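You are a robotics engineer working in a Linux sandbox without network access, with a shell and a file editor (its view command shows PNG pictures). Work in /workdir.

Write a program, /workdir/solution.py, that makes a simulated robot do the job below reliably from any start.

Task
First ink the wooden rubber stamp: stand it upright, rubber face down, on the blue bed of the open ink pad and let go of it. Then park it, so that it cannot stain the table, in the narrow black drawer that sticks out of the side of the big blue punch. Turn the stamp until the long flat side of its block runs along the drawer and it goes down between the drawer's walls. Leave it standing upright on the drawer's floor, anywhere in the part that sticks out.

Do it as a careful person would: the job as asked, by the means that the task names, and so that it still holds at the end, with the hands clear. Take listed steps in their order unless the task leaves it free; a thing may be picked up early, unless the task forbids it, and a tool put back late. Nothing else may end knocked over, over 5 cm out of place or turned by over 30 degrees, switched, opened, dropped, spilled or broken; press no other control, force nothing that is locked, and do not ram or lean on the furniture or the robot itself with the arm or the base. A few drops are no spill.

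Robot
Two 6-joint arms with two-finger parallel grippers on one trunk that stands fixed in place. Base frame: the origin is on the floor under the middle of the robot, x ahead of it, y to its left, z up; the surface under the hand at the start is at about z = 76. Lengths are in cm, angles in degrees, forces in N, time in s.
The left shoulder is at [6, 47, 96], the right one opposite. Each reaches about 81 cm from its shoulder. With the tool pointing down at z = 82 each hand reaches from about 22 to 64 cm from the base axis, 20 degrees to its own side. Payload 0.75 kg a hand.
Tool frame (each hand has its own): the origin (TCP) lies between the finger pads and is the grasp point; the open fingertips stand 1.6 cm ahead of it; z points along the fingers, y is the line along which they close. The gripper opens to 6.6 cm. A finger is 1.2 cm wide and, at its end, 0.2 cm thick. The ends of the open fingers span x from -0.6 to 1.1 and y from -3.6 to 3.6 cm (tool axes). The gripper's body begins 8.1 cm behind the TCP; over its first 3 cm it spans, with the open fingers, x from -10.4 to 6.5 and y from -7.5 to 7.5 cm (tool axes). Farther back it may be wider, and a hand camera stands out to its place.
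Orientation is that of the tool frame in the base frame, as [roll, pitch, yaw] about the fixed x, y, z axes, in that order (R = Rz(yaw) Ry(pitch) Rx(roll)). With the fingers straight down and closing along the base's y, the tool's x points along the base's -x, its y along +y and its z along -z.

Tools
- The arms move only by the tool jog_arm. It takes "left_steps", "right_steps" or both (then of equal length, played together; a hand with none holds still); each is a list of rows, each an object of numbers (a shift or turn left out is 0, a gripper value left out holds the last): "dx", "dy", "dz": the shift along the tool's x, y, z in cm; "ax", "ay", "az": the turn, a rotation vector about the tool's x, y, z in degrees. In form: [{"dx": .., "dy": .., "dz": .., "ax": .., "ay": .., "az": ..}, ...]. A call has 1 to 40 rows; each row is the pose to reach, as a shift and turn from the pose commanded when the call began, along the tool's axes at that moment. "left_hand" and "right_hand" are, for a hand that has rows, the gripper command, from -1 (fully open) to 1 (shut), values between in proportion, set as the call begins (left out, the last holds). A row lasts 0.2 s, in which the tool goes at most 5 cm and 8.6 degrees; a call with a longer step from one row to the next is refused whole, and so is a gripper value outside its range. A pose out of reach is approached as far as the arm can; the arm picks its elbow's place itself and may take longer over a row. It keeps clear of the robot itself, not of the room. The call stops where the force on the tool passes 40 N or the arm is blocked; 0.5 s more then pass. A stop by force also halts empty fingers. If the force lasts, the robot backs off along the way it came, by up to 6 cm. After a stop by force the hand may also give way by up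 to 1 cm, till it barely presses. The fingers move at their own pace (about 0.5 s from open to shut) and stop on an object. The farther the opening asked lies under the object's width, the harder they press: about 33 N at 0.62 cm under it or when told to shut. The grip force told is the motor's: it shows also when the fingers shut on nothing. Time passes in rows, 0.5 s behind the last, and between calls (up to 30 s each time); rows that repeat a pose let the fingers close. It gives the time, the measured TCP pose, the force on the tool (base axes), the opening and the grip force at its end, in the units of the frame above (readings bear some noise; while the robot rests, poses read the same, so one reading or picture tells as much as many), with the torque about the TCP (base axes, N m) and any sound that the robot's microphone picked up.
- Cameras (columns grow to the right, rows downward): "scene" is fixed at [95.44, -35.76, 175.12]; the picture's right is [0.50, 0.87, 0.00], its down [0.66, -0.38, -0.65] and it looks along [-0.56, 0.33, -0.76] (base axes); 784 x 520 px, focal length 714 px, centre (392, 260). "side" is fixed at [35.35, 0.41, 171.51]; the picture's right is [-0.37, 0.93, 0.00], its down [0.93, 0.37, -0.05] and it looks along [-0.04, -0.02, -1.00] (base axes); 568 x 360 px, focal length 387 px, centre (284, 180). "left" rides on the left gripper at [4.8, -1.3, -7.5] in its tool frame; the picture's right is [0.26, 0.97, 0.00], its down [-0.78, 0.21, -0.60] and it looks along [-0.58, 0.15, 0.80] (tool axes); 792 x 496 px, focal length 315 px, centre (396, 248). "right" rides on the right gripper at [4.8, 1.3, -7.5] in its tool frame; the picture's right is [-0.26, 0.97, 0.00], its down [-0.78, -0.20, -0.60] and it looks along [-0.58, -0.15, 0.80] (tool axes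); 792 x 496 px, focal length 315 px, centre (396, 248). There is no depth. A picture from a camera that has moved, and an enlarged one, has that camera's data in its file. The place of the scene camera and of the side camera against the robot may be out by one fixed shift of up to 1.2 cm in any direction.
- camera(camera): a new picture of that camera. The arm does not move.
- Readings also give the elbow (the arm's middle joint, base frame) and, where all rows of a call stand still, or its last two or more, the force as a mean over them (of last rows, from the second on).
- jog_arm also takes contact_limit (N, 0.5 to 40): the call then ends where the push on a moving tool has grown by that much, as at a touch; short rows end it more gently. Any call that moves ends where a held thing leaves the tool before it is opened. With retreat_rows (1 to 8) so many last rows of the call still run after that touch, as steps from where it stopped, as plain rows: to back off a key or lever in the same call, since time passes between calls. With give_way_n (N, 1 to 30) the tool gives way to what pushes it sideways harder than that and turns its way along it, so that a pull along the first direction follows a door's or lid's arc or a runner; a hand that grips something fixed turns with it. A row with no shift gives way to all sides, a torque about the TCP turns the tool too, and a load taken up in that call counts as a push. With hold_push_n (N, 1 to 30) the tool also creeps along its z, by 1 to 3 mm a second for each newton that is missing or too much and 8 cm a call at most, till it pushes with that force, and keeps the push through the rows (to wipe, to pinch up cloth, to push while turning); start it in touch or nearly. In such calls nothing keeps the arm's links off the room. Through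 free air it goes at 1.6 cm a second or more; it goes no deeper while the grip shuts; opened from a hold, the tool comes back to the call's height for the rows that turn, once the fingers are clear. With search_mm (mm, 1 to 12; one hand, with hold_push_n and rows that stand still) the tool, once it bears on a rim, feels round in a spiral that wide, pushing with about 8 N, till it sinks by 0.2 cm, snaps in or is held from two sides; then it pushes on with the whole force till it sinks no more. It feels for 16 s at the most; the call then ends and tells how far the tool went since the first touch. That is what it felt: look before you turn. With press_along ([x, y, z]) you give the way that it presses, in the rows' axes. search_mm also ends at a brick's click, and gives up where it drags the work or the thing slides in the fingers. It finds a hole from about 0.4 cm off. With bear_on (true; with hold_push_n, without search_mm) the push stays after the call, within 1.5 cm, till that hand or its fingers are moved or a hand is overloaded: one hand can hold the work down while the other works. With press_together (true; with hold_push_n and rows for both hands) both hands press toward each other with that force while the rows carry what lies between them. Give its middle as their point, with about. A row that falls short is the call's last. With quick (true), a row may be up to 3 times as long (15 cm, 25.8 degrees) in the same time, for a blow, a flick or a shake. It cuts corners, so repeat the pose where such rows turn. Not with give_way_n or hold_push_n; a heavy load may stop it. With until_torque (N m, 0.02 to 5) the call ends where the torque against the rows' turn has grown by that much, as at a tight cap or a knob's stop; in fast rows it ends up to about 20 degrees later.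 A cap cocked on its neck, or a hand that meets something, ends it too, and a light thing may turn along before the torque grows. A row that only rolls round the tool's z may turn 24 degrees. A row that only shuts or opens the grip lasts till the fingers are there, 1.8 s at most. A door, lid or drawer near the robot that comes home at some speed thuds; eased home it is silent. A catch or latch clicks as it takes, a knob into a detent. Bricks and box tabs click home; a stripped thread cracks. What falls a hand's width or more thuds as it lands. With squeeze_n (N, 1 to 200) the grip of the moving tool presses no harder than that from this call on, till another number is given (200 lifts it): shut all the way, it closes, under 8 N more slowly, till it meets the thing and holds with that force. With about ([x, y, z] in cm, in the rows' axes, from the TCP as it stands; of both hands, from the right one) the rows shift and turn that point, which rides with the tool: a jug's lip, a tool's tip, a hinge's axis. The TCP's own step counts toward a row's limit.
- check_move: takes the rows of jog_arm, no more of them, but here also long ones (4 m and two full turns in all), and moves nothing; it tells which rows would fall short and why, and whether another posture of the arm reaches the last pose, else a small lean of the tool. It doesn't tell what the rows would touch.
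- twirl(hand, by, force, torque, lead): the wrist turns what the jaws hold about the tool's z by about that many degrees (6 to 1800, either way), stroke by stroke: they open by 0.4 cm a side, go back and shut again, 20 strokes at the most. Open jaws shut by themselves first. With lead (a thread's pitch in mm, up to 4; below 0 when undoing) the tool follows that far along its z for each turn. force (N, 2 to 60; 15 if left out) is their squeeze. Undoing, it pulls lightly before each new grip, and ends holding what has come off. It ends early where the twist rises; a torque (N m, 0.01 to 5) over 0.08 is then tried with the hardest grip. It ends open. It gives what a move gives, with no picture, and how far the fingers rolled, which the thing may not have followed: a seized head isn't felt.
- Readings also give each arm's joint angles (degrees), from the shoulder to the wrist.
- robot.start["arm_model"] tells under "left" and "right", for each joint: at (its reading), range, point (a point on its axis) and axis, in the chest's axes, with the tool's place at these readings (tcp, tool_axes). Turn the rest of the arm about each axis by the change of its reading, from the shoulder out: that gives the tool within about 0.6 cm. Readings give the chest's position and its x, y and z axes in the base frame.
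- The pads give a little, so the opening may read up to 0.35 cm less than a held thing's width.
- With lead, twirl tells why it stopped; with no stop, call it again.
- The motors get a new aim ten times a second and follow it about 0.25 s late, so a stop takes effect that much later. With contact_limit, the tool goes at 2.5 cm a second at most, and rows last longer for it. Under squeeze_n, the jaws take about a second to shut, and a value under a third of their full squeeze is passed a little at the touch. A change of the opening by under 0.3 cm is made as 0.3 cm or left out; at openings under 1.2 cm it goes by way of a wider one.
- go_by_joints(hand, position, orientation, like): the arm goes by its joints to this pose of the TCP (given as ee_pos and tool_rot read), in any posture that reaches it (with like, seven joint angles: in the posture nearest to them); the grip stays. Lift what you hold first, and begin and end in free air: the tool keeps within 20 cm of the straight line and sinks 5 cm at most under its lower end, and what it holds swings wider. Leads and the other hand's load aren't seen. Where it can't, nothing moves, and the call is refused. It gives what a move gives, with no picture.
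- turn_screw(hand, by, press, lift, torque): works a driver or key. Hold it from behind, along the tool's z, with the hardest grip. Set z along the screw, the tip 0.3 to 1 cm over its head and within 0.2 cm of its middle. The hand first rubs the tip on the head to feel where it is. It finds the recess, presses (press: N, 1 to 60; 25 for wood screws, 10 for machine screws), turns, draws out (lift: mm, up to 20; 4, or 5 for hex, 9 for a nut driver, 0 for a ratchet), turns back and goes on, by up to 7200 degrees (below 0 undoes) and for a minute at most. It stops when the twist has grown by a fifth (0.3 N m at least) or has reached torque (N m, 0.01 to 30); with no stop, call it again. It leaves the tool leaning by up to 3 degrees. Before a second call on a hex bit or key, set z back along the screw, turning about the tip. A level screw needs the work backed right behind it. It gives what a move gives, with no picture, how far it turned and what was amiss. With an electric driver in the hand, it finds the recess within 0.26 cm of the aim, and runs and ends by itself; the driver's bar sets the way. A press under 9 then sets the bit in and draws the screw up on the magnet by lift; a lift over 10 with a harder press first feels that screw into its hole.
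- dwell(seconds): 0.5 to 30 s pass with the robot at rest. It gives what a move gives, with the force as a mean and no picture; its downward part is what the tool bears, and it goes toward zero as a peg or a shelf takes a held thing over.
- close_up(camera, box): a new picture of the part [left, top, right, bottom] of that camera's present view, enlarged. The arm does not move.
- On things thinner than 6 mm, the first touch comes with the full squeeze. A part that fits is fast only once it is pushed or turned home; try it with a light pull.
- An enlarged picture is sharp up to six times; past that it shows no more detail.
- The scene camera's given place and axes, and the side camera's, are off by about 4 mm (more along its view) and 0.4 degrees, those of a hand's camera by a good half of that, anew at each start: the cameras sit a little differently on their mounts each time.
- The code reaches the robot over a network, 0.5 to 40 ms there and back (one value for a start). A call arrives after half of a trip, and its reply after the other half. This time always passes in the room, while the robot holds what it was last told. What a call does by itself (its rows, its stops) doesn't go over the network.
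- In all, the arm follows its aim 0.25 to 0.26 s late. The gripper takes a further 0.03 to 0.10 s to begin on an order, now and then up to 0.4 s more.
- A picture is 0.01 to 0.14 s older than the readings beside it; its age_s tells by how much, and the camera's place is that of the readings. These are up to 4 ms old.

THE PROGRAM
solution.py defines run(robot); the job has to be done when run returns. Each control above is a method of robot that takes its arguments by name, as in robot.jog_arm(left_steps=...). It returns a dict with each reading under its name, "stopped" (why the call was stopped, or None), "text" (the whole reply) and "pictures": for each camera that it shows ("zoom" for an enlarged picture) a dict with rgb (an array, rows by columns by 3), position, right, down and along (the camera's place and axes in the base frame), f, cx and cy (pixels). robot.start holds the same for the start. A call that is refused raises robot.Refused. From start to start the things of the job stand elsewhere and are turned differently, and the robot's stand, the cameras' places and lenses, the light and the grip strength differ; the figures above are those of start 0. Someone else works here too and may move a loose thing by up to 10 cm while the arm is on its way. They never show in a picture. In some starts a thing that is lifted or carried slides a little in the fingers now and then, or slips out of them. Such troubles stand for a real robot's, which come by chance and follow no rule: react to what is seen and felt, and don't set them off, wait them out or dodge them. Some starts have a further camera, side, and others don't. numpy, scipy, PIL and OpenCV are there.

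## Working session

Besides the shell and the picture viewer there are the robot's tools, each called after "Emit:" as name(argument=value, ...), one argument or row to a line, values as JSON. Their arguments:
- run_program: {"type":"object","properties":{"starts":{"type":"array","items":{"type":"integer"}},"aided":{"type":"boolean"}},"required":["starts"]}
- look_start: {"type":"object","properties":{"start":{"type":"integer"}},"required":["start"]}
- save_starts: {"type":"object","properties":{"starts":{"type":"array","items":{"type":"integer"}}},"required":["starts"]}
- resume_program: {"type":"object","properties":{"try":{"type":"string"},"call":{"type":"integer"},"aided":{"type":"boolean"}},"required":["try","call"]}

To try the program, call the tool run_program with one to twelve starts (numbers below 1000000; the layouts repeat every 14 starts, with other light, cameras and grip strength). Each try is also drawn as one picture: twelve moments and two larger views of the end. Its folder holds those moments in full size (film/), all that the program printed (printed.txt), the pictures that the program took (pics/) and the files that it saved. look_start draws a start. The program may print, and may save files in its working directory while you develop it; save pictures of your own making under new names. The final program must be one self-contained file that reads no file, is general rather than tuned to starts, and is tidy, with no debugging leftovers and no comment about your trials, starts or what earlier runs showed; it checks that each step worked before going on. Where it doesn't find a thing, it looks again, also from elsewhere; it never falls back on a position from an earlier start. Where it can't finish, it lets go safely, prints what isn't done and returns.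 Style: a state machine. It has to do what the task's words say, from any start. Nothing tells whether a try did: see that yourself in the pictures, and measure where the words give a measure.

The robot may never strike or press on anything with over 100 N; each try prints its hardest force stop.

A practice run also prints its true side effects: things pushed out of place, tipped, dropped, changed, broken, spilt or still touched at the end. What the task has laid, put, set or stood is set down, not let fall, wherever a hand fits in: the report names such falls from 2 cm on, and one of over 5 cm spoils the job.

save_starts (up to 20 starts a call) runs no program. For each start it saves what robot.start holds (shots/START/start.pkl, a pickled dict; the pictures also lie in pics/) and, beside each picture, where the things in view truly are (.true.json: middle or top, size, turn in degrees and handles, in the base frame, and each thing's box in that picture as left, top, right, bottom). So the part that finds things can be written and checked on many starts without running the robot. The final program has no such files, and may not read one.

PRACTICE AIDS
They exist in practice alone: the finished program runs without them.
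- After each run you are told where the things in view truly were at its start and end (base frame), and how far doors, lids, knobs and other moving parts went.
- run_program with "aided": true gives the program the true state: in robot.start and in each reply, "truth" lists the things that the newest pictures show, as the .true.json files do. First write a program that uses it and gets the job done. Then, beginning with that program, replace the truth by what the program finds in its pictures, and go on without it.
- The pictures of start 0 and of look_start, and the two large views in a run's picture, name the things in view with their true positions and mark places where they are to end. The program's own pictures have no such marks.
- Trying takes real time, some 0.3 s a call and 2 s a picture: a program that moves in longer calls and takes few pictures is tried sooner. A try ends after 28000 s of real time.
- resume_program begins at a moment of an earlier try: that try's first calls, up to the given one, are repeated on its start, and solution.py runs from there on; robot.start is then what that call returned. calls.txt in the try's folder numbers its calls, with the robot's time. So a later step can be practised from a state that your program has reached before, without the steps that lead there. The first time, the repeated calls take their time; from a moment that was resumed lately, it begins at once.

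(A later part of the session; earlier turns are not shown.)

```bash
cd /workdir/dev && cat parts/35_outlines.py parts/40_robot.py
```

```text
# ---------------------------------------------------------------------------
# Seeing coloured things (the stamp, the pad's bed) by their outlines.
# ---------------------------------------------------------------------------

# mask: the pixels of a colour; contrast: an image that falls off at their rim.
Colour = namedtuple("Colour", "mask contrast")


def without_specks(mask):
    return cv2.morphologyEx(mask.astype(np.uint8), cv2.MORPH_OPEN, np.ones((3, 3))) > 0


def wood(view):
    warmth = view.smooth[..., 0] - view.smooth[..., 2]
    mask = (view.hue > 16) & (view.hue < 44) & ((view.sat > 0.26) | (warmth > 40)) & (view.val > 28)
    return Colour(without_specks(mask), warmth)


def ink(view):
    mask = (view.hue > 215.5) & (view.hue < 238) & (view.sat > 0.4) & (view.val > 55)
    return Colour(without_specks(mask), view.smooth[..., 2] - view.smooth[..., 1])


class Outline:
    """The rays that graze a patch of colour."""

    def __init__(self, view, colour, patch):
        self.view, self.mask = view, colour.mask
        self.middle = np.argwhere(patch).mean(axis=0)[::-1]
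        contours = cv2.findContours(patch.astype(np.uint8), cv2.RETR_EXTERNAL, cv2.CHAIN_APPROX_NONE)[0]
        pixels = np.concatenate(contours)[:, 0].astype(float)
        pixels = pixels[view.shows(pixels)]
        pixels = pixels[::1 + len(pixels) // 160]
        slope = np.gradient(cv2.GaussianBlur(patch.astype(np.float32), (0, 0), 2))
        outward = -unit(np.c_[sample(slope[1], pixels), sample(slope[0], pixels)])
        offsets = np.arange(-3, 4.1, 0.5)
        profile = sample(colour.contrast, pixels[:, None] + offsets[:, None] * outward[:, None])
        drop = np.maximum(profile[:, :-2] - profile[:, 2:], 0) ** 4 + 1e-9
        self.rays = view.rays(pixels + outward * (drop @ offsets[1:-1] / drop.sum(axis=1))[:, None])


def outlines(view, colour, height, areas):
    """Outlines of the patches whose area in square cm, taken at that height, lies within areas."""
    _, labels, stats, middles = cv2.connectedComponentsWithStats(colour.mask.astype(np.uint8))
    found = []
    for label in 1 + np.argsort(-stats[1:, cv2.CC_STAT_AREA])[:12]:
        pixels = stats[label, cv2.CC_STAT_AREA]
        place = view.on_level(middles[label], height)
        if pixels > 60 and within_reach(place) and areas[0] < pixels / view.scale(place) ** 2 < areas[1]:
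            found.append(Outline(view, colour, labels == label))
    return [outline for outline in found if len(outline.rays) >= 20][:3]


def pixels_near(view, shape, pose, margin):
    """The pixels within margin of a shape at that pose."""
    coarse = view.size // 4
    pixels = np.stack(np.meshgrid(*(4 * np.arange(count) + 1.5 for count in coarse)), axis=-1)
    rays = view.rays(pixels.reshape(-1, 2))
    gaps = shape.gaps(carry(inverse(pose), view.eye), rays @ pose[:3, :3])
    return cv2.resize(gaps.reshape(coarse[::-1]), tuple(view.size.tolist())) < margin


class Fit:
    """The pose near a guess at which a shape fills an outline.

    sigma is how far the pose may lie from the guess (shift, then turn), doubt the same for the
    result. shown is the part of the shape that is in view. rating is 1 where the shape explains
    the whole outline and has the right colour all over.
    """

    def __init__(self, outline, shape, guess, sigma):
        view, rays = outline.view, outline.rays
        sigma = np.maximum(np.asarray(sigma, float), 1e-3)
        pose = guess = guess @ frame(shape.pivot)
        distance = norm(pose[:3, 3] - view.eye)
        fine = 0.03 + 0.6 / view.scale(pose[:3, 3])

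        def gaps(at):
            eye = carry(inverse(at), view.eye)
            return shape.gaps(eye + shape.pivot, rays @ at[:3, :3]) * distance / norm(eye)

        for width in np.r_[np.geomspace(1.0, fine, 9), [fine] * 4]:
            gap = gaps(pose)
            slopes = np.zeros((len(gap), 6))
            for axis in np.flatnonzero(sigma > 1e-3):
                slopes[:, axis] = (gaps(nudged(pose, 0.01 * np.eye(6)[axis])) - gap) / 0.01
            # A ray inside the shape may graze something in front of it, so it counts less.
            weights = (1 + (gap / width) ** 2) ** np.where(gap > 0, -0.5, -1.5)
            weights *= 30 / max(len(gap), 60) / min(width, 0.25) ** 2
            normal = slopes.T @ (slopes * weights[:, None]) + np.diag(sigma ** -2)
            pull = slopes.T @ (gap * weights) + step_between(guess, pose) / sigma ** 2
            step = -np.linalg.solve(normal, pull)
            pose = nudged(pose, step / max(1, norm(step[:3]) / 1.5, norm(step[3:]) / 15))
        gap = gaps(pose)
        self.pose = pose @ frame(-shape.pivot)
        self.doubt = np.sqrt(np.diag(np.linalg.inv(normal)))
        eye = carry(inverse(self.pose), view.eye)
        filling = view.project(carry(self.pose, shape.filling[shape.gaps(eye, unit(shape.filling - eye)) < 0]))
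        columns, rows = np.rint(filling[view.shows(filling)]).astype(int).T
        self.shown = len(rows) / max(len(filling), 1)
        self.share = np.mean(np.abs(gap) < 2 * fine) - np.mean(gap > 4 * fine)
        self.cover = outline.mask[rows, columns].sum() / max(len(rows), 1)
        self.rating = self.share * self.cover


def best_of(fits, least):
    return max((fit for fit in fits if fit.rating > least), key=lambda fit: fit.rating, default=None)


def follow(view, colour, shapes, guess, sigma, least):
    """The Fit of a thing that should be near the guess and look like one of the shapes, or None."""
    near = pixels_near(view, shapes[0], guess, 1 + 2 * max(sigma[:3]))
    _, labels, stats, _ = cv2.connectedComponentsWithStats((colour.mask & near).astype(np.uint8))
    patch = (labels > 0) & (stats[labels, cv2.CC_STAT_AREA] > 0.7 * view.scale(guess[:3, 3]) ** 2)
    if not patch.any():
        return None
    outline = Outline(view, colour, patch)
    return best_of([Fit(outline, shape, guess, sigma) for shape in shapes if len(outline.rays) >= 20], least)


def find_bed(view, least):
    """The Fit of the pad's bed, wherever it is, or None."""
    height = TABLE + BED_HEIGHT
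    sigma = np.r_[5, 5, view.slack, 60]
    fits = [Fit(outline, BED_SHAPE, level(view.on_level(outline.middle, height), yaw), sigma)
            for outline in outlines(view, ink(view), height, (8, 120)) for yaw in range(0, 180, 45)]
    return best_of([fit for fit in fits if fit.shown > 0.55 and abs(fit.pose[2, 3] - height) < 2.5], least)


# Ways for the stamp to rest, the likeliest first: standing, lying, leaning on something.
# Each has its turns from upright and how far these may be out.
POSTURES = [([[0, 0, 0]], 0),
            ([[89, 0, 0], [-89, 0, 0], [0, 108, 0], [0, -108, 0]], 6),
            ([[30, 0, 0], [-30, 0, 0], [65, 0, 0], [-65, 0, 0], [0, 30, 0], [0, -30, 0], [0, 70, 0], [0, -70, 0]], 15)]


def stamp_outlines(view, support):
    return outlines(view, wood(view), support + WAIST[2], (4, 110))


def find_stamp(view, least, support=TABLE, postures=POSTURES):
    """The Fit of the stamp, resting on a surface of about that height, or None."""
    found, best = stamp_outlines(view, support), None
    for tippings, leeway in postures:
        fits, sigma = [], np.r_[5, 5, view.slack + [0, leeway, leeway], 60]
        for tipping, outline, yaw, shape in product(tippings, found, range(0, 180, 45), STAMP_SHAPES):
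            resting = frame(np.zeros(3), turn(tipping)) @ frame(-WAIST)
            place = view.on_level(outline.middle, support - lowest_of(resting))
            fits.append(Fit(outline, shape, level(place, yaw) @ resting, sigma))
        fits = [fit for fit in fits if fit.shown > 0.5 and -2.5 < lowest_of(fit.pose) - TABLE < 6
                and within_reach(fit.pose[:3, 3]) and view.shows(view.project(carry(fit.pose, [KNOB, WAIST]))).all()]
        best = best_of(fits, (best.rating if best else least) + 0.2 * (leeway > 0)) or best
        if best and best.rating > 0.7:
            break
    return best


def find_stamp_again(view, expected):
    """The Fit of the stamp near where it is expected, unless it fits better elsewhere; or None."""
    near = follow(view, wood(view), STAMP_SHAPES, expected, [2, 2, 2, 4, 4, 15], 0.25)
    rating = near.rating if near else 0.25
    return find_stamp(view, rating + 0.05, lowest_of(expected), POSTURES[:1] if rating > 0.5 else POSTURES) or near


def find_held_stamp(view, tool, held):
    """The Fit of the stamp in the fingers, where it may have slid or swung, or None."""
    colour, best = wood(view), None
    for swing in (0, 20, -20, 45, -45, 70, -70):
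        knob = carry(held, KNOB)
        guess = tool @ frame(knob, turn([0, swing, 0])) @ frame(-knob) @ held
        best = follow(view, colour, STAMP_SHAPES, guess, [0.5, 0.5, 0.5, 10, 10, 10],
                      best.rating + 0.1 if best else 0.25) or best
        if best and best.rating > 0.6:
            break
    return best


# ---------------------------------------------------------------------------
# The robot: readings, pictures and moves.
# ---------------------------------------------------------------------------

class Trouble(Exception):
    """A step did not work out; the job goes on from a fresh look."""


class Rig:
    """The robot with its newest readings."""

    def __init__(self, robot):
        self.robot = robot
        self.readings = dict(robot.start)
        self.fixed_cameras = [name for name in ("scene", "side") if name in robot.start["pictures"]]
        self.arms = [Arm(self, name) for name in ("left", "right")]

    def call(self, control, **arguments):
        reply = getattr(self.robot, control)(**arguments)
        self.readings.update(reply)
        return reply

    def look(self, camera):
        return View(self.call("camera", camera=camera)["pictures"][camera], camera)

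    def look_closer(self, view, middle, share):
        """An enlargement of that share of a view's width and height, around a pixel."""
        whole = view.whole
        half = min(share * whole.f / view.f, 1) * whole.size / 2
        middle = np.clip(whole.project(view.eye + view.rays(middle)), half, whole.size - half)
        left, top, right, bottom = box = np.r_[middle - half, middle + half].astype(int).tolist()
        closer = View(self.call("close_up", camera=view.camera, box=box)["pictures"]["zoom"], view.camera, whole)
        closer.eye, closer.axes, closer.slack = whole.eye, whole.axes, whole.slack
        hidden = whole.hidden[top:bottom, left:right].astype(np.uint8)
        closer.hidden = cv2.resize(hidden, tuple(closer.size.tolist())) > 0
        return closer


class Arm:
    """One arm.

    Its soft joints trail the command, so the command is tracked beside the reading. The hand is
    truly turned a few degrees from what is read; skew holds that turn as last seen in a picture.
    """

    ROW_KEYS = ("dx", "dy", "dz", "ax", "ay", "az")
    WIDEST, NARROW = 6.6, 4.7                # openings of the fingers
    LEAD_RISING, LEAD_SINKING = 1.35, -0.35  # degrees by which the command leads the sticky shoulder

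    def __init__(self, rig, name):
        self.rig, self.name = rig, name
        model = rig.readings["arm_model"][name]
        shoulder, elbow, wrist = (np.array(model["point"][joint]) for joint in (1, 3, 5))
        self.shoulder = shoulder + rig.readings["chest position"]
        self.upper, self.fore = norm(elbow - shoulder), norm(wrist - elbow)
        self.hand = norm(model["tcp"] - wrist)
        self.skew = np.eye(3)
        self.sent, self.lead = self.read_pose(), 0.0
        self.mount, self.mount_rating = np.zeros(3), 0.0

    def reading(self, key):
        return self.rig.readings[f"{self.name}_{key}"]

    def read_pose(self):
        return frame(self.reading("ee_pos"),
                     Rotation.from_euler("xyz", self.reading("tool_rot"), degrees=True).as_matrix())

    @property
    def pose(self):
        return turned(self.read_pose(), self.skew)

    @property
    def command(self):
        return turned(self.sent, self.skew)

    @property
    def opening(self):
        return self.reading("opening")

    def grips(self):
        """Whether the fingers have stopped on something as wide as the stamp's handle."""
        return 1.0 < self.opening < 4.0

    def look(self):
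        """The hand's picture, with its camera put where the fingers in it show it to be."""
        view, tool = self.rig.look(self.name), self.pose
        view.turn_about(tool[:3, 3], self.skew)
        if self.opening > 6:
            offset, rating = camera_offset(view, tool, self.opening)
            if rating > max(self.mount_rating, 0.25):
                self.mount, self.mount_rating = offset, rating
        view.eye -= tool[:3, :3] @ self.mount
        view.hidden = finger_mask(view, tool, self.opening)
        view.slack = np.array([2.0, 4.0, 4.0])
        return view

    def level_by(self, view, seen):
        """Correct skew and view so that a thing seen in it stands level; returns its level pose."""
        correction = turn(yaw_of(seen) * UP) @ seen[:3, :3].T
        if norm(turn_vector(correction @ self.skew)) > 9:
            return seen
        self.skew = correction @ self.skew
        tip = self.pose[:3, 3]
        view.turn_about(tip, correction)
        return frame(tip, correction) @ frame(-tip) @ seen

    def led(self, pose, lead):
        """The pose with the whole arm raised about its shoulder."""
        axis = unit(np.cross(self.joints(pose)[0] - self.shoulder, UP))
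        return frame(self.shoulder, turn(lead * axis)) @ frame(-self.shoulder) @ pose

    def elevation(self, pose):
        wrist, elbow = (joint - self.shoulder for joint in self.joints(pose))
        return np.degrees(np.arctan2(elbow[2], elbow[:2] @ unit(wrist[:2])))

    def play(self, poses, **options):
        """Command these poses, one a row, with a row more wherever the shoulder turns back."""
        aims = [(self.sent, self.lead)]
        for pose in poses:
            pose, (last, lead) = turned(pose, self.skew.T), aims[-1]
            rise = self.elevation(pose) - self.elevation(last)
            if abs(rise) > 0.05 and rise * lead <= 0:
                lead = self.LEAD_RISING if rise > 0 else self.LEAD_SINKING
                aims.append((last, lead))
            aims.append((pose, lead))
        for first in range(1, len(aims), 40):
            batch, origin = aims[first:first + 40], inverse(self.led(self.sent, self.lead))
            steps = [step_between(np.eye(4), origin @ self.led(*aim)).round(4) for aim in batch]
            rows = [dict(zip(self.ROW_KEYS, step.tolist())) for step in steps]
            stopped = self.rig.call("jog_arm", **{f"{self.name}_steps": rows}, **options)["stopped"]
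            self.sent, self.lead = batch[-1]
            lag = step_between(self.pose, self.command)
            if stopped or norm(lag[:3]) > 6 or norm(lag[3:]) > 12:
                self.sent, self.lead = self.read_pose(), 0.0
                raise Trouble(stopped or f"the {self.name} arm fell short")

    def move(self, *targets, pace=2.0):
        """Go through the targets in straight lines, at pace cm a row."""
        poses, last = [], self.command
        for target in targets:
            step = step_between(last, target)
            count = 1 + int(max(norm(step[:3]) / pace, norm(step[3:]) / min(4 * pace, 7)))
            poses += [nudged(last, step * share) for share in np.linspace(0, 1, count + 1)[1:]]
            last = target
        self.play(poses)

    def move_by(self, step, pace=1.0):
        self.move(nudged(self.command, step), pace=pace)

    def settle(self, target, within, height_within):
        """Correct the command until the reading is at the target."""
        for _ in range(6):
            miss = step_between(self.pose, target)
            if norm(miss[:2]) < within and abs(miss[2]) < height_within and norm(miss[3:]) < 1.5 + 3 * within:
                return
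            miss[2] *= abs(miss[2]) > height_within
            self.move_by(miss)

    def sink(self, landing):
        """Step down toward the landing pose until something bears the hand.

        Joints that change direction stand still for a while, so a stall well above the landing
        has to last longer before it counts as a touch.
        """
        stride, stalled = 0.35, 0.0
        while True:
            miss = step_between(self.pose, landing)
            height = -miss[2]
            if stalled > (0.6 if height < 1.0 or self.reading("force")[2] > 16 else 3.5):
                return
            if height < -2.5:
                raise Trouble("nothing was felt under the stamp")
            step = 0.5 * np.clip(miss, -0.8, 0.8) * (height > 1.0)
            step[2] = -stride
            self.move_by(step)
            sunk = landing[2, 3] + height - self.pose[2, 3]
            stalled = 0.0 if sunk > 0.6 * stride else stalled + stride - sunk

    def open(self, width=WIDEST):
        self.play([self.command] * 4, **{f"{self.name}_hand": 1 - 2 * width / self.WIDEST})
        if self.opening < width - 0.5:
            raise Trouble("the fingers did not open")

    def shut(self, squeeze=200, rows=8):
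        self.play([self.command] * rows, **{f"{self.name}_hand": 1}, squeeze_n=squeeze)

    def joints(self, poses):
        """Wrist and elbow for an array of tool poses."""
        wrist = poses[..., :3, 3] - self.hand * poses[..., :3, 2]
        span = np.minimum(norm(wrist - self.shoulder), self.upper + self.fore - 0.01)[..., None]
        toward = unit(wrist - self.shoulder)
        along = (span ** 2 + self.upper ** 2 - self.fore ** 2) / (2 * span)
        rise = np.sqrt(np.maximum(self.upper ** 2 - along ** 2, 0)) * unit(UP - toward * toward[..., 2:])
        return wrist, self.shoulder + along * toward + rise

    def strain(self, poses):
        """0 for a pose that is easy to reach, 1 at the limit of a joint or near a singular posture."""
        poses = np.concatenate([frame(np.zeros(3), self.skew.T) @ poses[..., :3], poses[..., 3:]], axis=-1)
        wrist, elbow = self.joints(poses)
        out = wrist - self.shoulder
        forearm, pointing = unit(wrist - elbow), poses[..., :3, 2]
        elbow_axis, wrist_axis = unit(np.cross(UP, out)), unit(np.cross(forearm, pointing))

        def angle(a, b):
            return np.degrees(np.arccos(np.clip((a * b).sum(axis=-1), -1, 1)))

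        full = self.upper + self.fore
        measures = [(norm(out), full - 10, full - 3.4), (norm(out), 20, 14), (norm(out[..., :2]), 15, 7),
                    (angle(forearm, pointing), 35, 12), (angle(forearm, pointing), 100, 122),
                    (angle(elbow_axis, wrist_axis), 50, 120), (angle(wrist_axis, poses[..., :3, 1]), 110, 165),
                    (angle(-UP, pointing), 55, 66)]
        return np.max([np.maximum((value - easy) / (limit - easy), 0) for value, easy, limit in measures], axis=0)
```

```bash
cd /workdir/dev && cat parts/50_plan.py parts/55_places.py
```

```text
# ---------------------------------------------------------------------------
# Choosing a grasp. The knob is a ball, so the hand may come from any side.
# ---------------------------------------------------------------------------

STAND_OFF = 8.5     # the hand begins its approach this far from the knob
TOO_AWKWARD = 40.0  # a way that costs more than this is not tried
HAND_CAMERA = np.array([4.8, 0.0, -7.5])
ROBOT_PLATE = np.array([[[-24.0, -61.0, 77.0], [18.0, 61.0, 82.5]]])

# The hand as balls (x, y, z, radius): rail, both camera housings, open fingers, wrist.
HAND_BALLS = np.array(
    [[x, y, -8.3, 1.7] for x in (-1.2, 1.2) for y in (-6.2, -3.1, 0, 3.1, 6.2)]
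    + [[-8.0, 0, -10.8, 3.0], [-4.5, 0, -11.0, 2.0], [5.4, 0, -8.2, 2.0]]
    + [[x, y, -4.8, 1.5] for x in (-1.0, 1.2) for y in (-4.4, 4.4)]
    + [[0.2, y, -2.0, 1.3] for y in (-4.0, 4.0)]
    + [[0, 0, z, 3.5] for z in (-12.0, -16.0, -20.0)])


def hand_axes(heading, lean):
    """Tool axes with the fingers leaning from straight down toward the heading."""
    return turn(heading * UP) @ turn([0, -lean, 0]) @ np.diag([-1.0, 1.0, -1.0])


def backed_off(poses, distance):
    return poses @ frame([0, 0, -distance])


def raised(poses, height):
    return frame(height * UP) @ poses


def gap_to_boxes(points, boxes):
    outside = np.maximum(boxes[:, 0] - points[..., None, :], points[..., None, :] - boxes[:, 1])
    return (norm(np.maximum(outside, 0)) + np.minimum(outside.max(axis=-1), 0)).min(axis=-1)


def clearance(poses, punch):
    """The gap between the hand and the punch, the robot's plate or low things on the table."""
    balls = HAND_BALLS[:, :3] @ np.swapaxes(poses[..., :3, :3], -1, -2) + poses[..., None, :3, 3]
    gaps = np.minimum(balls[..., 2] - TABLE - 1.5, gap_to_boxes(balls, ROBOT_PLATE))
    if punch is not None:
        gaps = np.minimum(gaps, gap_to_boxes(carry(inverse(punch), balls), ALL_BOXES))
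    return (gaps - HAND_BALLS[:, 3]).min(axis=-1)


def awkwardness(arm, poses, punch):
    """A cost for each pose: about 0 if easy, over 10 if out of reach or touching something."""
    strain, gap = arm.strain(poses), clearance(poses, punch)
    return (5 * strain ** 2 + 100 * np.maximum(strain - 0.9, 0)
            + 0.4 * np.maximum(4.5 - gap, 0) ** 2 + 10 * np.maximum(1 - gap, 0))


def grasp_pose(stamp, axes):
    """The tool with the knob between its pads; a low knob is taken nearer to the fingertips."""
    return frame(carry(stamp, KNOB), axes) @ frame([-0.2, 0, -0.6 if has_fallen(stamp) else 0.3])


def righting(stamp):
    """The shortest turn that stands the stamp upright."""
    return unit(np.cross(stamp[:3, 2], UP)) * tilt_of(stamp)


def carrying(stamp, end, swing, punch, count):
    """Poses of the stamp on its way to hang over the end, low but clear of the drawer's walls."""
    knob, poses = carry(stamp, KNOB), []
    for share in np.linspace(0, 1, count):
        axes = turn(share * swing * UP) @ turn(share * righting(stamp)) @ stamp[:3, :3]
        pose = frame(knob + share * (end - knob), axes) @ frame(-KNOB)
        gap = gap_to_boxes(carry(inverse(punch), pose[:3, 3]) * [1, 1, 0] + 3 * UP, ALL_BOXES)
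        poses.append(raised(pose, TABLE + np.interp(gap, [6, 10], [5.8, 4.0]) - lowest_of(pose)))
    return np.array(poses)


def swung_up(stamp):
    """Where a fallen stamp comes to hang once it has been raised loosely by its knob."""
    knob = carry(stamp, KNOB) - 4 * stamp[:3, 2]
    knob[2] = lowest_of(stamp) + 8
    axes = turn(righting(stamp) * (1 - 20 / tilt_of(stamp))) @ stamp[:3, :3]
    return frame(knob, axes) @ frame(-KNOB)


def carry_costs(arm, grasps, stamp, goal, punch):
    """For both swings about the vertical that line the stamp up with the goal, each grasp's cost."""
    nearest = wrap(yaw_of(goal) - yaw_of(turned(stamp, turn(righting(stamp)))), 180)
    costs = {}
    for swing in (nearest, nearest - np.copysign(180, nearest)):
        path = carrying(stamp, goal[:3, 3], swing, punch, 5)
        tools = [pose @ inverse(stamp) @ grasps for pose in (*path, frame(goal[:3, 3], path[-1, :3, :3]))]
        tools.append(backed_off(tools[-1], STAND_OFF))
        costs[swing] = (swing / 120) ** 2 + awkwardness(arm, np.array(tools), punch).max(axis=0)
    return costs


def easiest_grasp(arm, stamp, goal, punch, failed=()):
    """The cost and the tool pose of the best grasp for taking the stamp to the goal, unlike the failed ones."""
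    grasps = np.array([grasp_pose(stamp, hand_axes(heading, lean)) for heading in range(-180, 180, 10)
                       for lean in range(0 if is_upright(stamp) else -40, 61, 5)])
    across_handle = np.abs(grasps[:, :3, 1] @ stamp[:3, 2]) < 0.3
    sees_knob = (inverse(stamp) @ grasps @ frame(HAND_CAMERA))[:, 2, 3] > 2
    grasps = grasps[across_handle & sees_knob]
    costs = np.maximum(awkwardness(arm, grasps, punch), awkwardness(arm, backed_off(grasps, STAND_OFF), punch))
    costs += 3 * sum((grasps[:, :3, :3] * grasp[:3, :3]).sum(axis=(1, 2)) > 2.8 for grasp in failed)
    carried = swung_up(stamp) if has_fallen(stamp) else stamp
    holds = frame(carry(carried, KNOB) - carry(stamp, KNOB)) @ grasps
    handle = carried[:3, 2] @ holds[:, :3, :3]
    slant = np.degrees(np.arctan2(-handle[:, 0], -handle[:, 2]))
    costs += ((slant - 15) / (20 if is_upright(stamp) else 25)) ** 2
    costs += np.minimum(*carry_costs(arm, holds, carried, goal, punch).values())
    return costs.min(), grasps[costs.argmin()]


def best_lookout(arm, view, held, place, swing, punch):
    """Where to carry the stamp first, so that the hand camera sees much of the place beside it."""
    stamp, costs = arm.pose @ held, []
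    spots = carry(place.pose, place.lookouts)
    for spot in spots:
        tool = carrying(stamp, spot, swing, punch, 2)[-1] @ inverse(held)
        shown = view.shows(view.project(carry(arm.pose @ inverse(tool) @ place.pose, place.landmarks)))
        detour = norm(spot - stamp[:3, 3]) + norm(place.pose[:3, 3] - spot)
        costs.append(awkwardness(arm, tool, punch) + 0.2 * detour - 10 * min(shown.mean(), 0.6)
                     + 3 * max(8 - gap_to_boxes(spot, ROBOT_PLATE), 0)
                     + 3 * sum(norm(spot - used) < 3 for used in place.used_lookouts))
    return spots[np.argmin(costs)]


def route(arm, start, end, punch):
    """Poses for the empty hand, swinging round the shoulder, raised and drawn in as far as need be."""
    def polar(pose):
        out = pose[:3, 3] - arm.shoulder
        heading = bearing(pose[:3, 1]) - 90
        rest = turn_vector(hand_axes(heading, 0).T @ pose[:3, :3])
        return np.r_[bearing(out), norm(out[:2]), pose[2, 3], wrap(heading - bearing(out)), rest]

    def pose_at(values):
        place = arm.shoulder * [1, 1, 0] + turn(values[0] * UP) @ [values[1], 0, values[2]]
        return frame(place, hand_axes(values[0] + values[3], 0) @ turn(values[4:]))

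    shares = np.linspace(0, 1, 13)[1:, None]
    direct = polar(start) * (1 - shares) + polar(end) * shares
    bulge = np.minimum(1.5 * np.sin(np.pi * shares), 1)
    routes = [(0.2 * (rise + abs(pull)), np.array([pose_at(values) for values in
                                              direct + bulge * [0, -pull, rise, 0, 0, 0, 0]]))
              for rise in (2, 6, 10) for pull in (0, 5, 10, -5)]
    return min(routes, key=lambda way: way[0] + awkwardness(arm, way[1], punch).sum())[1]


# ---------------------------------------------------------------------------
# Places where the stamp is stood. A place's pose is the pose that the stamp is to have there.
# ---------------------------------------------------------------------------

class Place:
    """A bare spot, for standing the stamp between two grasps."""

    name = "table"
    hover = 2.6                  # the stamp is aligned this high over the place
    extent = (50.0, 50.0, 50.0)  # how far from the place the corners of the stamp's face may be
    leeway = 90.0                # how far its block may be turned from the place's long side
    landmarks = np.zeros((1, 3))
    lookouts = np.zeros((1, 3))  # where the carried stamp may hang while the hand looks at the place

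    def __init__(self, pose=None):
        self.pose, self.lost = pose, pose is None
        self.doubt, self.used_lookouts = None, []

    def found_at(self, pose, height):
        self.pose, self.lost = laid_flat(pose, height), False

    def expect(self):
        """Take the pose as only roughly known."""
        self.doubt = np.array([1.4, 1.4, 0.7, 1.8, 1.8, 3.5])

    def see(self, view):
        """Refine the pose from a hand's view; returns whether the place was there."""
        return True

    def may_be_unseen(self, view):
        """Whether the place can still be where it was, though this view did not bear it out."""
        return True

    def bears(self, stamp):
        local = inverse(self.pose) @ stamp
        return (is_upright(local) and abs(wrap(yaw_of(local), 180)) <= self.leeway
                and np.all(np.abs(carry(local, FACE)) < self.extent))


class Bed(Place):
    name = "ink pad"
    extent = (5.0, 3.1, 1.2)
    landmarks = BED_SHAPE.filling
    lookouts = grid(range(-6, 7, 2), range(-6, 7, 2), [0])

    def find(self, view):
        fit = find_bed(view, 0.6)
        if fit:
            self.found_at(fit.pose, TABLE + BED_HEIGHT)

    def see(self, view):
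        fit = follow(view, ink(view), [BED_SHAPE], self.pose, self.doubt, 0.45)
        if fit:
            self.found_at(fit.pose, fit.pose[2, 3])
            self.doubt = np.hypot(fit.doubt, [0.3, 0.3, 0.2, 0.7, 0.7, 1.0])
        return bool(fit)

    def may_be_unseen(self, view):
        return view.shows(view.project(carry(self.pose, self.landmarks))).mean() < 0.08


class Drawer(Place):
    name = "drawer"
    hover = 3.8
    extent = (5.8, 3.3, 1.2)
    leeway = 12.0
    spot = np.array([6.4, 0.0, 1.8])  # in the punch's axes
    landmarks = DRAWER_EDGES.mean(axis=1) - spot
    lookouts = grid([0], range(-8, 9), [0])

    @property
    def punch(self):
        return None if self.pose is None else self.pose @ frame(-self.spot)

    def find(self, view):
        punch = find_punch(view, 0.58)
        if punch is not None:
            self.found_at(punch @ frame(self.spot), TABLE + self.spot[2])

    def see(self, view):
        starts = self.doubt[0] * np.array([[0, 0, 0], [1, 0, 0], [-1, 0, 0], [0, 1, 0], [0, -1, 0]])
        fits = [fit_drawer(view, self.punch @ frame(start), self.doubt) for start in starts]
        punch, rating, count = max(fits, key=lambda fit: (fit[1] - 0.3) * np.sqrt(fit[2]))
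        # Each further visit follows a new sighting from afar, so a dimmer picture will do.
        if rating < max(0.53 - 0.03 * len(self.used_lookouts), 0.41) or count < 15:
            return False
        pose = punch @ frame(self.spot)
        self.found_at(pose, pose[2, 3])
        self.doubt = np.array([0.6, 0.6, 0.4, 1.5, 1.5, 2.0])
        return True
```

```bash
cd /workdir/dev && cat parts/60_job.py parts/90_log.py parts/95_inject.py
```

```text
# ---------------------------------------------------------------------------
# The job, as a state machine: each state does one step and returns the next state.
# ---------------------------------------------------------------------------

MOST_SETBACKS, MOST_ALIKE = 20, 8


class Job:
    def __init__(self, robot):
        self.rig = Rig(robot)
        self.failures = (Trouble, robot.Refused)
        self.bed, self.drawer = Bed(), Drawer()
        self.stamp = None              # its pose when last seen on its own
        self.arm = None                # the working arm
        self.takes = []                # the grasps chosen since the stamp was last set down well
        self.held = None               # the stamp's pose in that hand
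        self.goal = self.spare = None  # where the stamp is bound for, and where it last stood
        self.inked = self.parked = False
        self.setbacks = []
        self.retries = 0               # since the fingers last shut or opened on the stamp

    def run(self):
        state = self.survey
        while state:
            try:
                state = state()
            except self.failures as trouble:
                self.setbacks.append(str(trouble))
                state = self.recover
            alike = max(map(self.setbacks.count, self.setbacks), default=0)
            if state and (len(self.setbacks) > MOST_SETBACKS or alike > MOST_ALIKE):
                state = self.give_up

    # --- the states of the job ---

    def survey(self):
        """Find whatever is not known, looking from more and more places."""
        places = [self.drawer] if self.inked else [self.bed, self.drawer]
        for view in self.views():
            if self.stamp is None:
                self.stamp = self.spot_stamp(view)
            for place in places:
                if place.lost:
                    place.find(view)
            missing = [place.name for place in places if place.lost]
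            if self.stamp is not None and not missing:
                return self.choose
        raise Trouble("could not find the " + " or the ".join(missing or ["stamp"]))

    def choose(self):
        """Choose arm and grasp. A fallen stamp may first have to be stood up somewhere else."""
        if is_upright(self.stamp) or not self.spare:
            self.spare = Place(laid_flat(self.stamp, lowest_of(self.stamp)))
        goals = [(self.drawer if self.inked else self.bed, 0)]
        if not is_upright(self.stamp):
            goals += [(self.bed, 4)] * (self.inked and not self.bed.lost)
            goals += [(Place(level(self.spare.pose[:3, 3], yaw)), 10) for yaw in range(0, 180, 45)]
        ways = [(*easiest_grasp(arm, self.stamp, goal.pose, self.drawer.punch, self.takes), arm, goal, detour)
                for arm in self.rig.arms for goal, detour in goals]
        cost, take, self.arm, self.goal, _ = min(ways, key=lambda way: way[0] + way[-1])
        if cost > TOO_AWKWARD:
            raise Trouble("no grasp brings the stamp to its place")
        self.takes.append(take)
        return self.approach

    def approach(self):
        """Bring the hand near, high enough to pass over the stamp even if it is wrongly thought to lie."""
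        self.park_arms(but=self.arm)
        self.travel(self.arm, raised(backed_off(self.takes[-1], STAND_OFF), 3.5 * has_fallen(self.stamp)))
        self.arm.open()
        return self.close_in

    def close_in(self):
        """Bring the pads to the knob, looking again after each move."""
        arm, axes = self.arm, self.takes[-1][:3, :3]
        for distance, leeway, near_enough in ((3.8, 3.5, 0), (0, 1.8, 0), (0, 1, 0.35), (0, 1, 0.45), (0, 1, 0.6)):
            expected = self.stamp
            self.see_stamp()
            change = inverse(expected) @ self.stamp
            if norm(carry(change, KNOB) - KNOB) > leeway or tilt_of(change) > 20 or abs(change[0, 0]) < 0.9:
                self.setbacks.append("the stamp was not where it had been seen")
                arm.move(backed_off(grasp_pose(expected, axes), STAND_OFF))
                return self.choose
            target = backed_off(grasp_pose(self.stamp, axes), distance)
            if norm(target[:3, 3] - arm.pose[:3, 3]) < near_enough:
                return self.swing_up if has_fallen(self.stamp) else self.grasp
            if distance == 0 and has_fallen(self.stamp):
                arm.open(arm.NARROW)
            arm.settle(target, 0.2, 0.25)
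        raise Trouble("the fingers did not get to the knob")

    def swing_up(self):
        """Raise a fallen stamp loosely by its knob, so that the block swings in under it."""
        arm, hanging = self.arm, swung_up(self.stamp)
        shift = carry(hanging, KNOB) - carry(self.stamp, KNOB)
        arm.shut(squeeze=1 + 0.7 * (self.retries % 3), rows=20)
        held = inverse(shifted(arm.pose, shift)) @ hanging
        arm.move(shifted(arm.command, shift * [0.3, 0.3, 0.6]), shifted(arm.command, shift), pace=0.3)
        self.stamp = arm.pose @ held
        return self.grasp

    def grasp(self):
        held = inverse(self.arm.pose) @ self.stamp
        self.arm.shut()
        self.see_held(held)
        self.retries = 0
        return self.transfer

    def transfer(self):
        """Lift the stamp, turn it and carry it until the hand camera has the goal in view."""
        arm, punch = self.arm, self.drawer.punch
        view = self.see_held(self.held)
        stamp = arm.pose @ self.held
        costs = carry_costs(arm, arm.pose, stamp, self.goal.pose, punch)
        swing = min(costs, key=costs.get)
        if costs[swing] > 1.5 * TOO_AWKWARD:
            self.setbacks.append(f"the {self.goal.name} was out of reach with that grasp")
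            return self.put_back
        lookout = best_lookout(arm, view, self.held, self.goal, swing, punch)
        path = carrying(stamp, lookout, swing, punch, 9) @ inverse(self.held)
        arm.settle(path[0], 1.0, 0.8)
        self.check_grip()
        arm.move(*path[1:], pace=1.5)
        self.goal.used_lookouts.append(lookout)
        self.goal.expect()
        return self.align

    def align(self):
        """Hang the stamp upright over the goal with its block lengthwise."""
        confirmed = False
        for _ in range(6):
            view = self.see_held(self.held)
            confirmed = self.goal.see(view) or (confirmed and self.goal.may_be_unseen(view))
            if not confirmed:
                return self.seek_goal
            target = raised(self.landing(), self.goal.hover)
            miss = step_between(self.arm.pose, target)
            if norm(miss[:2]) < 0.6 and abs(miss[2]) < 1 and norm(miss[3:]) < 4:
                return self.lower
            self.arm.settle(target, 0.35, 0.6)
        raise Trouble(f"the stamp did not come to hang over the {self.goal.name}")

    def lower(self):
        self.arm.sink(self.landing())
        self.see_held(self.held)
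        self.stamp = self.arm.pose @ self.held
        if not self.goal.bears(self.stamp):
            raise Trouble(f"the stamp did not go down flat at the {self.goal.name}")
        return self.release

    def release(self):
        self.let_go()
        return self.check

    def check(self):
        """See whether the stamp, now on its own, stands where it should."""
        self.goal.expect()
        view = self.see_stamp()
        if not ((self.goal.see(view) or self.goal.may_be_unseen(view)) and self.goal.bears(self.stamp)):
            raise Trouble(f"the stamp did not stand well at the {self.goal.name}")
        self.takes = []
        self.inked = self.inked or self.goal is self.bed
        self.parked = self.goal is self.drawer
        return self.withdraw if self.parked else self.choose

    def withdraw(self):
        """Take the hands away and make sure that the stamp has stayed."""
        self.park_arms()
        for camera in self.rig.fixed_cameras:
            fit = find_stamp(self.rig.look(camera), 0.6, self.stamp[2, 3])
            if fit and norm(carry(fit.pose, WAIST) - carry(self.stamp, WAIST)) > 7:
                self.parked = False
                raise Trouble("the stamp did not stay in the drawer")
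        return None

    # --- the states after a setback ---

    def seek_goal(self):
        """The goal is not under the hand: look for it from here, then with the hand out of the way."""
        self.setbacks.append(f"the {self.goal.name} was not where it had been seen")
        self.goal.lost = True
        for view in self.views_with_load():
            self.goal.find(view)
            if not self.goal.lost:
                return self.transfer
        return self.put_back

    def put_back(self):
        """Stand the stamp where it last stood, to begin afresh."""
        if self.retries <= 5:
            self.hover_at_spare()
        self.set_down_here()
        self.let_go()
        self.stamp = None
        return self.survey

    def recover(self):
        """Go on with the stamp if the hand still has it, else clear the hand and look for it."""
        self.retries += 1
        if self.parked:
            return self.withdraw
        if self.holding():
            return self.transfer if self.retries <= 3 else self.put_back
        if self.arm:
            self.let_go()
        self.stamp = None
        return self.survey

    def give_up(self):
        """Set down what is held, take the hands away and say what is left to do."""
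        steps = [self.hover_at_spare, self.set_down_here] if self.holding() else []
        for step in steps + [self.let_go] * bool(self.arm) + [self.park_arms]:
            for _ in range(3):
                try:
                    step()
                    break
                except self.failures as trouble:
                    print(f"While stopping: {trouble}.")
        undone = ("the hands may not be clear" if self.parked else
                  "the stamp is not parked in the drawer" if self.inked else
                  "the stamp is neither inked nor parked in the drawer")
        print(f"Not done: {undone} ({self.setbacks[-1]}).")
        return None

    # --- looking ---

    def views(self):
        """Pictures of the table from the fixed cameras and the hands; a retry begins further on."""
        if not self.setbacks:
            yield from map(self.rig.look, self.rig.fixed_cameras)
        sources = [self.views_past_arms(camera) for camera in self.rig.fixed_cameras]
        sources += [self.view_from_hand(arm, inward, lean)
                    for inward, lean in ((50, 15), (25, -5), (0, 15), (0, -15)) for arm in self.rig.arms]
        first = max(self.retries - 1, 0) % len(sources)
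        for source in sources[first:] + sources[:first]:
            yield from source

    def views_past_arms(self, camera):
        self.park_arms()
        view = self.rig.look(camera)
        yield view
        for middle in ((0.5, 0.5), (0.3, 0.3), (0.7, 0.3), (0.3, 0.7), (0.7, 0.7)):
            yield self.rig.look_closer(view, middle * view.size, 0.6)

    def view_from_hand(self, arm, inward, lean):
        self.park_arms(but=arm)
        heading = -np.sign(arm.shoulder[1]) * inward
        self.travel(arm, frame(arm.shoulder + turn(heading * UP) @ [36, 0, 4], hand_axes(heading, lean)))
        yield arm.look()

    def views_with_load(self):
        for moved in (False, True):
            if moved:
                self.hover_at_spare()
            yield self.see_held(self.held)
            yield from map(self.rig.look, self.rig.fixed_cameras)

    def spot_stamp(self, view):
        """The stamp's pose, or None. Unless it plainly stands, an enlargement decides."""
        fit = find_stamp(view, 0.7)
        if fit and is_upright(fit.pose):
            return fit.pose
        for outline in stamp_outlines(view, TABLE):
            share = 14 * view.scale(view.on_level(outline.middle, TABLE)) / view.size[1]
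            fit = find_stamp(self.rig.look_closer(view, outline.middle, share), 0.35)
            if fit:
                return raised(fit.pose, max(TABLE - lowest_of(fit.pose), 0))
        return None

    def see_stamp(self):
        """Update the free stamp's pose; returns the hand's view, with the stamp and its shadow hidden."""
        view = self.arm.look()
        fit = find_stamp_again(view, self.stamp)
        if not fit:
            raise Trouble("the hand camera did not show the stamp")
        self.stamp = self.arm.level_by(view, fit.pose)
        view.hidden |= pixels_near(view, STAMP_SHAPE, self.stamp, 0.7)
        return view

    def see_held(self, expected):
        """Update how the stamp sits in the fingers; returns the view, with the stamp hidden."""
        self.check_grip()
        view = self.arm.look()
        fit = find_held_stamp(view, self.arm.pose, expected)
        if not fit:
            raise Trouble("the stamp could not be made out in the fingers")
        self.held = inverse(self.arm.pose) @ fit.pose
        view.hidden |= pixels_near(view, STAMP_SHAPE, fit.pose, 0.35)
        return view

    # --- moving ---

    def holding(self):
        return self.held is not None and self.arm.grips()

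    def check_grip(self):
        if not self.arm.grips():
            raise Trouble("the stamp is not in the fingers")

    def landing(self):
        """The tool pose that stands the held stamp at the goal."""
        yaw, goal = yaw_of(self.arm.pose @ self.held), self.goal.pose
        return level(goal[:3, 3], yaw + wrap(yaw_of(goal) - yaw, 180)) @ inverse(self.held)

    def travel(self, arm, end):
        arm.move(*route(arm, arm.command, end, self.drawer.punch), pace=4)

    def park_arms(self, but=None):
        for arm in self.rig.arms:
            rest = frame(arm.shoulder + [25, 0, 4], hand_axes(0, 0))
            if arm is not but and np.any(np.abs(arm.pose[:3, 3] - rest[:3, 3] + [6, 0, 0]) > [9, 5, 11]):
                self.travel(arm, rest)

    def hover_at_spare(self):
        """Carry the stamp over the spare place, turned whichever way is easiest, if that is within reach."""
        arm, punch, ways = self.arm, self.drawer.punch, []
        for swing in range(-120, 121, 20):
            path = carrying(arm.pose @ self.held, self.spare.pose[:3, 3], swing, punch, 9) @ inverse(self.held)
            ways.append((abs(swing) / 60 + awkwardness(arm, path, punch).max(), path))
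        cost, path = min(ways, key=lambda way: way[0])
        if cost < 1.5 * TOO_AWKWARD:
            arm.move(*path, pace=1.5)

    def set_down_here(self):
        arm = self.arm
        arm.sink(raised(arm.pose, min(self.spare.pose[2, 3], TABLE + 1) - lowest_of(arm.pose @ self.held)))

    def let_go(self):
        """Open the fingers and draw them straight back."""
        arm = self.arm
        if arm.opening < arm.NARROW - 0.5:
            arm.open()
        if self.held is not None:
            self.held, self.retries = None, 0
        if arm.pose[2, 3] < TABLE + 13:
            arm.move(backed_off(arm.command, STAND_OFF), pace=1.0)


def run(robot):
    Job(robot).run()


# practice-only logger
import pickle as _pickle, traceback as _tb, io as _io, sys as _sys, functools as _ft
np.set_printoptions(precision=2, suppress=True, linewidth=220)
_run = run
_LOG = []; _NOTES = []; _JOB = []
def _p(P): return None if P is None else '%s y%.0f t%.1f' % (P[:3, 3], yaw_of(P), tilt_of(P))
class _Spy:
    def __init__(s, robot): s._r = robot; s.start = robot.start; s.Refused = robot.Refused; _LOG.append(('start', {}, robot.start))
    def __getattr__(s, n):
        def f(**k):
            r = getattr(s._r, n)(**k); _LOG.append((n, k, r)); i = len(_LOG) - 1
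            if r.get('stopped') or r.get('sound'): print('   #%d' % i, n, 'STOPPED', r.get('stopped'), r.get('sound'))
            extra = [l for l in r['text'].split('\n') if n == 'jog_arm' and not l.startswith(('left_', 'right_', 'time', 'chest', 'left joints', 'right joints'))]
            if extra: print('   #%d' % i, extra)
            if any(f.name == 'sink' for f in _tb.extract_stack()):
                h = 'left' if 'left_steps' in k else 'right'; print('   #%d sink' % i, r[h + '_ee_pos'], r[h + '_force'])
            t = [t for t in r.get('truth') or [] if t['name'] == 'rubber stamp']
            b = [t for t in r.get('truth') or [] if t['name'] == 'ink pad' and 'top' in t]
            if r['pictures']: print('   #%d' % i, n, k.get('camera'), *(('true', t[0]['centre'], t[0].get('yaw'), t[0].get('tilt')) if t else ()), *(('pad', b[0]['top'], b[0].get('yaw')) if b else ()))
            return r
        return f
def _wrap(owner, name, show):
    g = globals(); f = g[name] if owner is None else getattr(owner, name)
    @_ft.wraps(f)
    def w(*a, **k):
        if show == 'state': print(name.upper())
        try: r = f(*a, **k)
        except Exception as e:
            if show == 'state': print('  TROUBLE', repr(e))
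            raise
        if show != 'state': show(r, *a)
        return r
    g.__setitem__(name, w) if owner is None else setattr(owner, name, w)
def _fit(n):
    def s(r, *a): print('  ', n, r and '%s share %.2f cover %.2f shown %.2f doubt %s' % (_p(r.pose), r.share, r.cover, r.shown, r.doubt))
    return s
for _n in 'survey choose approach close_in swing_up put_back grasp transfer align lower release check withdraw seek_goal recover give_up'.split(): _wrap(Job, _n, 'state')
for _n in 'find_stamp find_bed follow'.split(): _wrap(None, _n, _fit(_n))
_wrap(None, 'drawer_around', lambda r, *a: print('   drawer_around', _p(r[0]), '%.2f' % r[1], r[2]))
_FD = []
_wrap(None, 'fit_drawer', lambda r, *a: _FD.append('%.2f/%d' % r[1:]))
_wrap(Drawer, 'see', lambda r, d, v: print('   drawer', r, _p(d.pose), *_FD[-5:]))
_wrap(None, 'easiest_grasp', lambda r, arm, *a: print('   plan', arm.name, '%.1f' % r[0], 'heading %.0f lean %.0f' % (bearing(r[1][:3, 1]) - 90, 180 - tilt_of(r[1]))))
_wrap(Job, 'see_held', lambda r, j, *a: print('   held', carry(j.held, KNOB), 'axis', j.held[:3, 2], 'open', j.arm.opening))
_wrap(Job, 'see_stamp', lambda r, j, *a: print('   skew', turn_vector(j.arm.skew), 'mount', j.arm.mount))
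_wrap(Job, '__init__', lambda r, j, *a: _JOB.append(j))
def _note(r, arm):
    j = _JOB[0]; _NOTES.append(dict(i=len(_LOG) - 1, arm=arm.name, pose=arm.pose, skew=arm.skew, mount=arm.mount, opening=arm.opening, state=[f.name for f in _tb.extract_stack() if f.name in ('close_in', 'grasp', 'transfer', 'align', 'lower', 'check', 'survey', 'seek_goal', 'recover')], stamp=j.stamp, bed=j.bed.pose, punch=j.drawer.punch, held=j.held, bound_for={'ink pad': 'bed'}.get(j.goal and j.goal.name, j.goal and j.goal.name), doubt=j.goal and j.goal.doubt))
_wrap(Arm, 'look', _note)
def run(robot):
    spy = _Spy(robot); out = _sys.stdout; _sys.stdout = buf = _io.StringIO()
    try: _run(spy); print('END inked', _JOB[0].inked, 'parked', _JOB[0].parked, dict(__import__('collections').Counter(t[:44] for t in _JOB[0].setbacks)))
    except Exception: print(_tb.format_exc())
    finally:
        _sys.stdout = out; open('log.txt', 'w').write(buf.getvalue()); _pickle.dump(_LOG, open('log.pkl', 'wb')); _pickle.dump(_NOTES, open('notes.pkl', 'wb'))
        print('\n'.join(buf.getvalue().strip().split('\n')[-1:])[:400])


# practice-only fault injector
_KINDS = KINDS
_run_logged = run
def _inject(robot):
    import zlib
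    rng = np.random.default_rng(zlib.crc32(repr(robot.start['left_ee_pos']).encode() + repr(robot.start['pictures']['scene']['position']).encode()) + SEED)
    kind = _KINDS[rng.integers(len(_KINDS))]; said = [kind]
    def jolt(pose):
        a, r, y = rng.uniform(0, 360), rng.uniform(3, 10), rng.uniform(-25, 25)
        said.append('%.0fcm@%.0f' % (r, a)); print('   INJECT', said)
        return level(pose[:3, 3] + turn(a * UP) @ [r, 0, 0], yaw_of(pose) + y)
    def before(name, nth, action):
        f = getattr(Job, name); n = [0]
        def g(self):
            n[0] += 1
            if n[0] == nth: action(self)
            return f(self)
        g.__name__ = name; setattr(Job, name, g)
    def drop_in_next_carry(job, tip):
        arm = job.arm; move = arm.move
        def m(*targets, pace=2.0):
            if len(targets) < 5: return move(*targets, pace=pace)
            del arm.move
            k = int(rng.integers(1, len(targets))); said.append('k=%d' % k); print('   INJECT', said)
            move(*targets[:k], pace=pace); here = arm.command
            if tip:
                a = rng.uniform(0, 360); said.append('tip@%.0f' % a)
                best = min((turned(here, turn(turn(b * UP) @ [42, 0, 0])) for b in (a, a + 90, a + 180, a + 270)), key=lambda p: awkwardness(arm, p, job.drawer.punch) + rng.uniform(0, 3))
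                move(best)
            arm.open(); move(backed_off(arm.command, 3)); arm.shut(); move(*[raised(t, 3) for t in targets[k:]], pace=pace)
        arm.move = m
    if kind == 'stamp': before('choose', 1, lambda j: setattr(j, 'stamp', jolt(j.stamp)))
    if kind == 'pad': before('choose', 1, lambda j: setattr(j.bed, 'pose', jolt(j.bed.pose)))
    if kind in ('drop1', 'drop2', 'tip1', 'tip2'): before('transfer', int(kind[-1]), lambda j: drop_in_next_carry(j, kind[0] == 't'))
    if kind == 'blind': before('survey', 1, lambda j: setattr(j.rig, 'fixed_cameras', []))
    if kind.startswith('quit'):
        def quit_(j):
            j.setbacks += ['x'] * MOST_SETBACKS; raise Trouble('injected')
        before(kind[5:-1], int(kind[-1]), quit_)
    return said
def run(robot):
    said = _inject(robot)
    _run_logged(robot); print(said)
```

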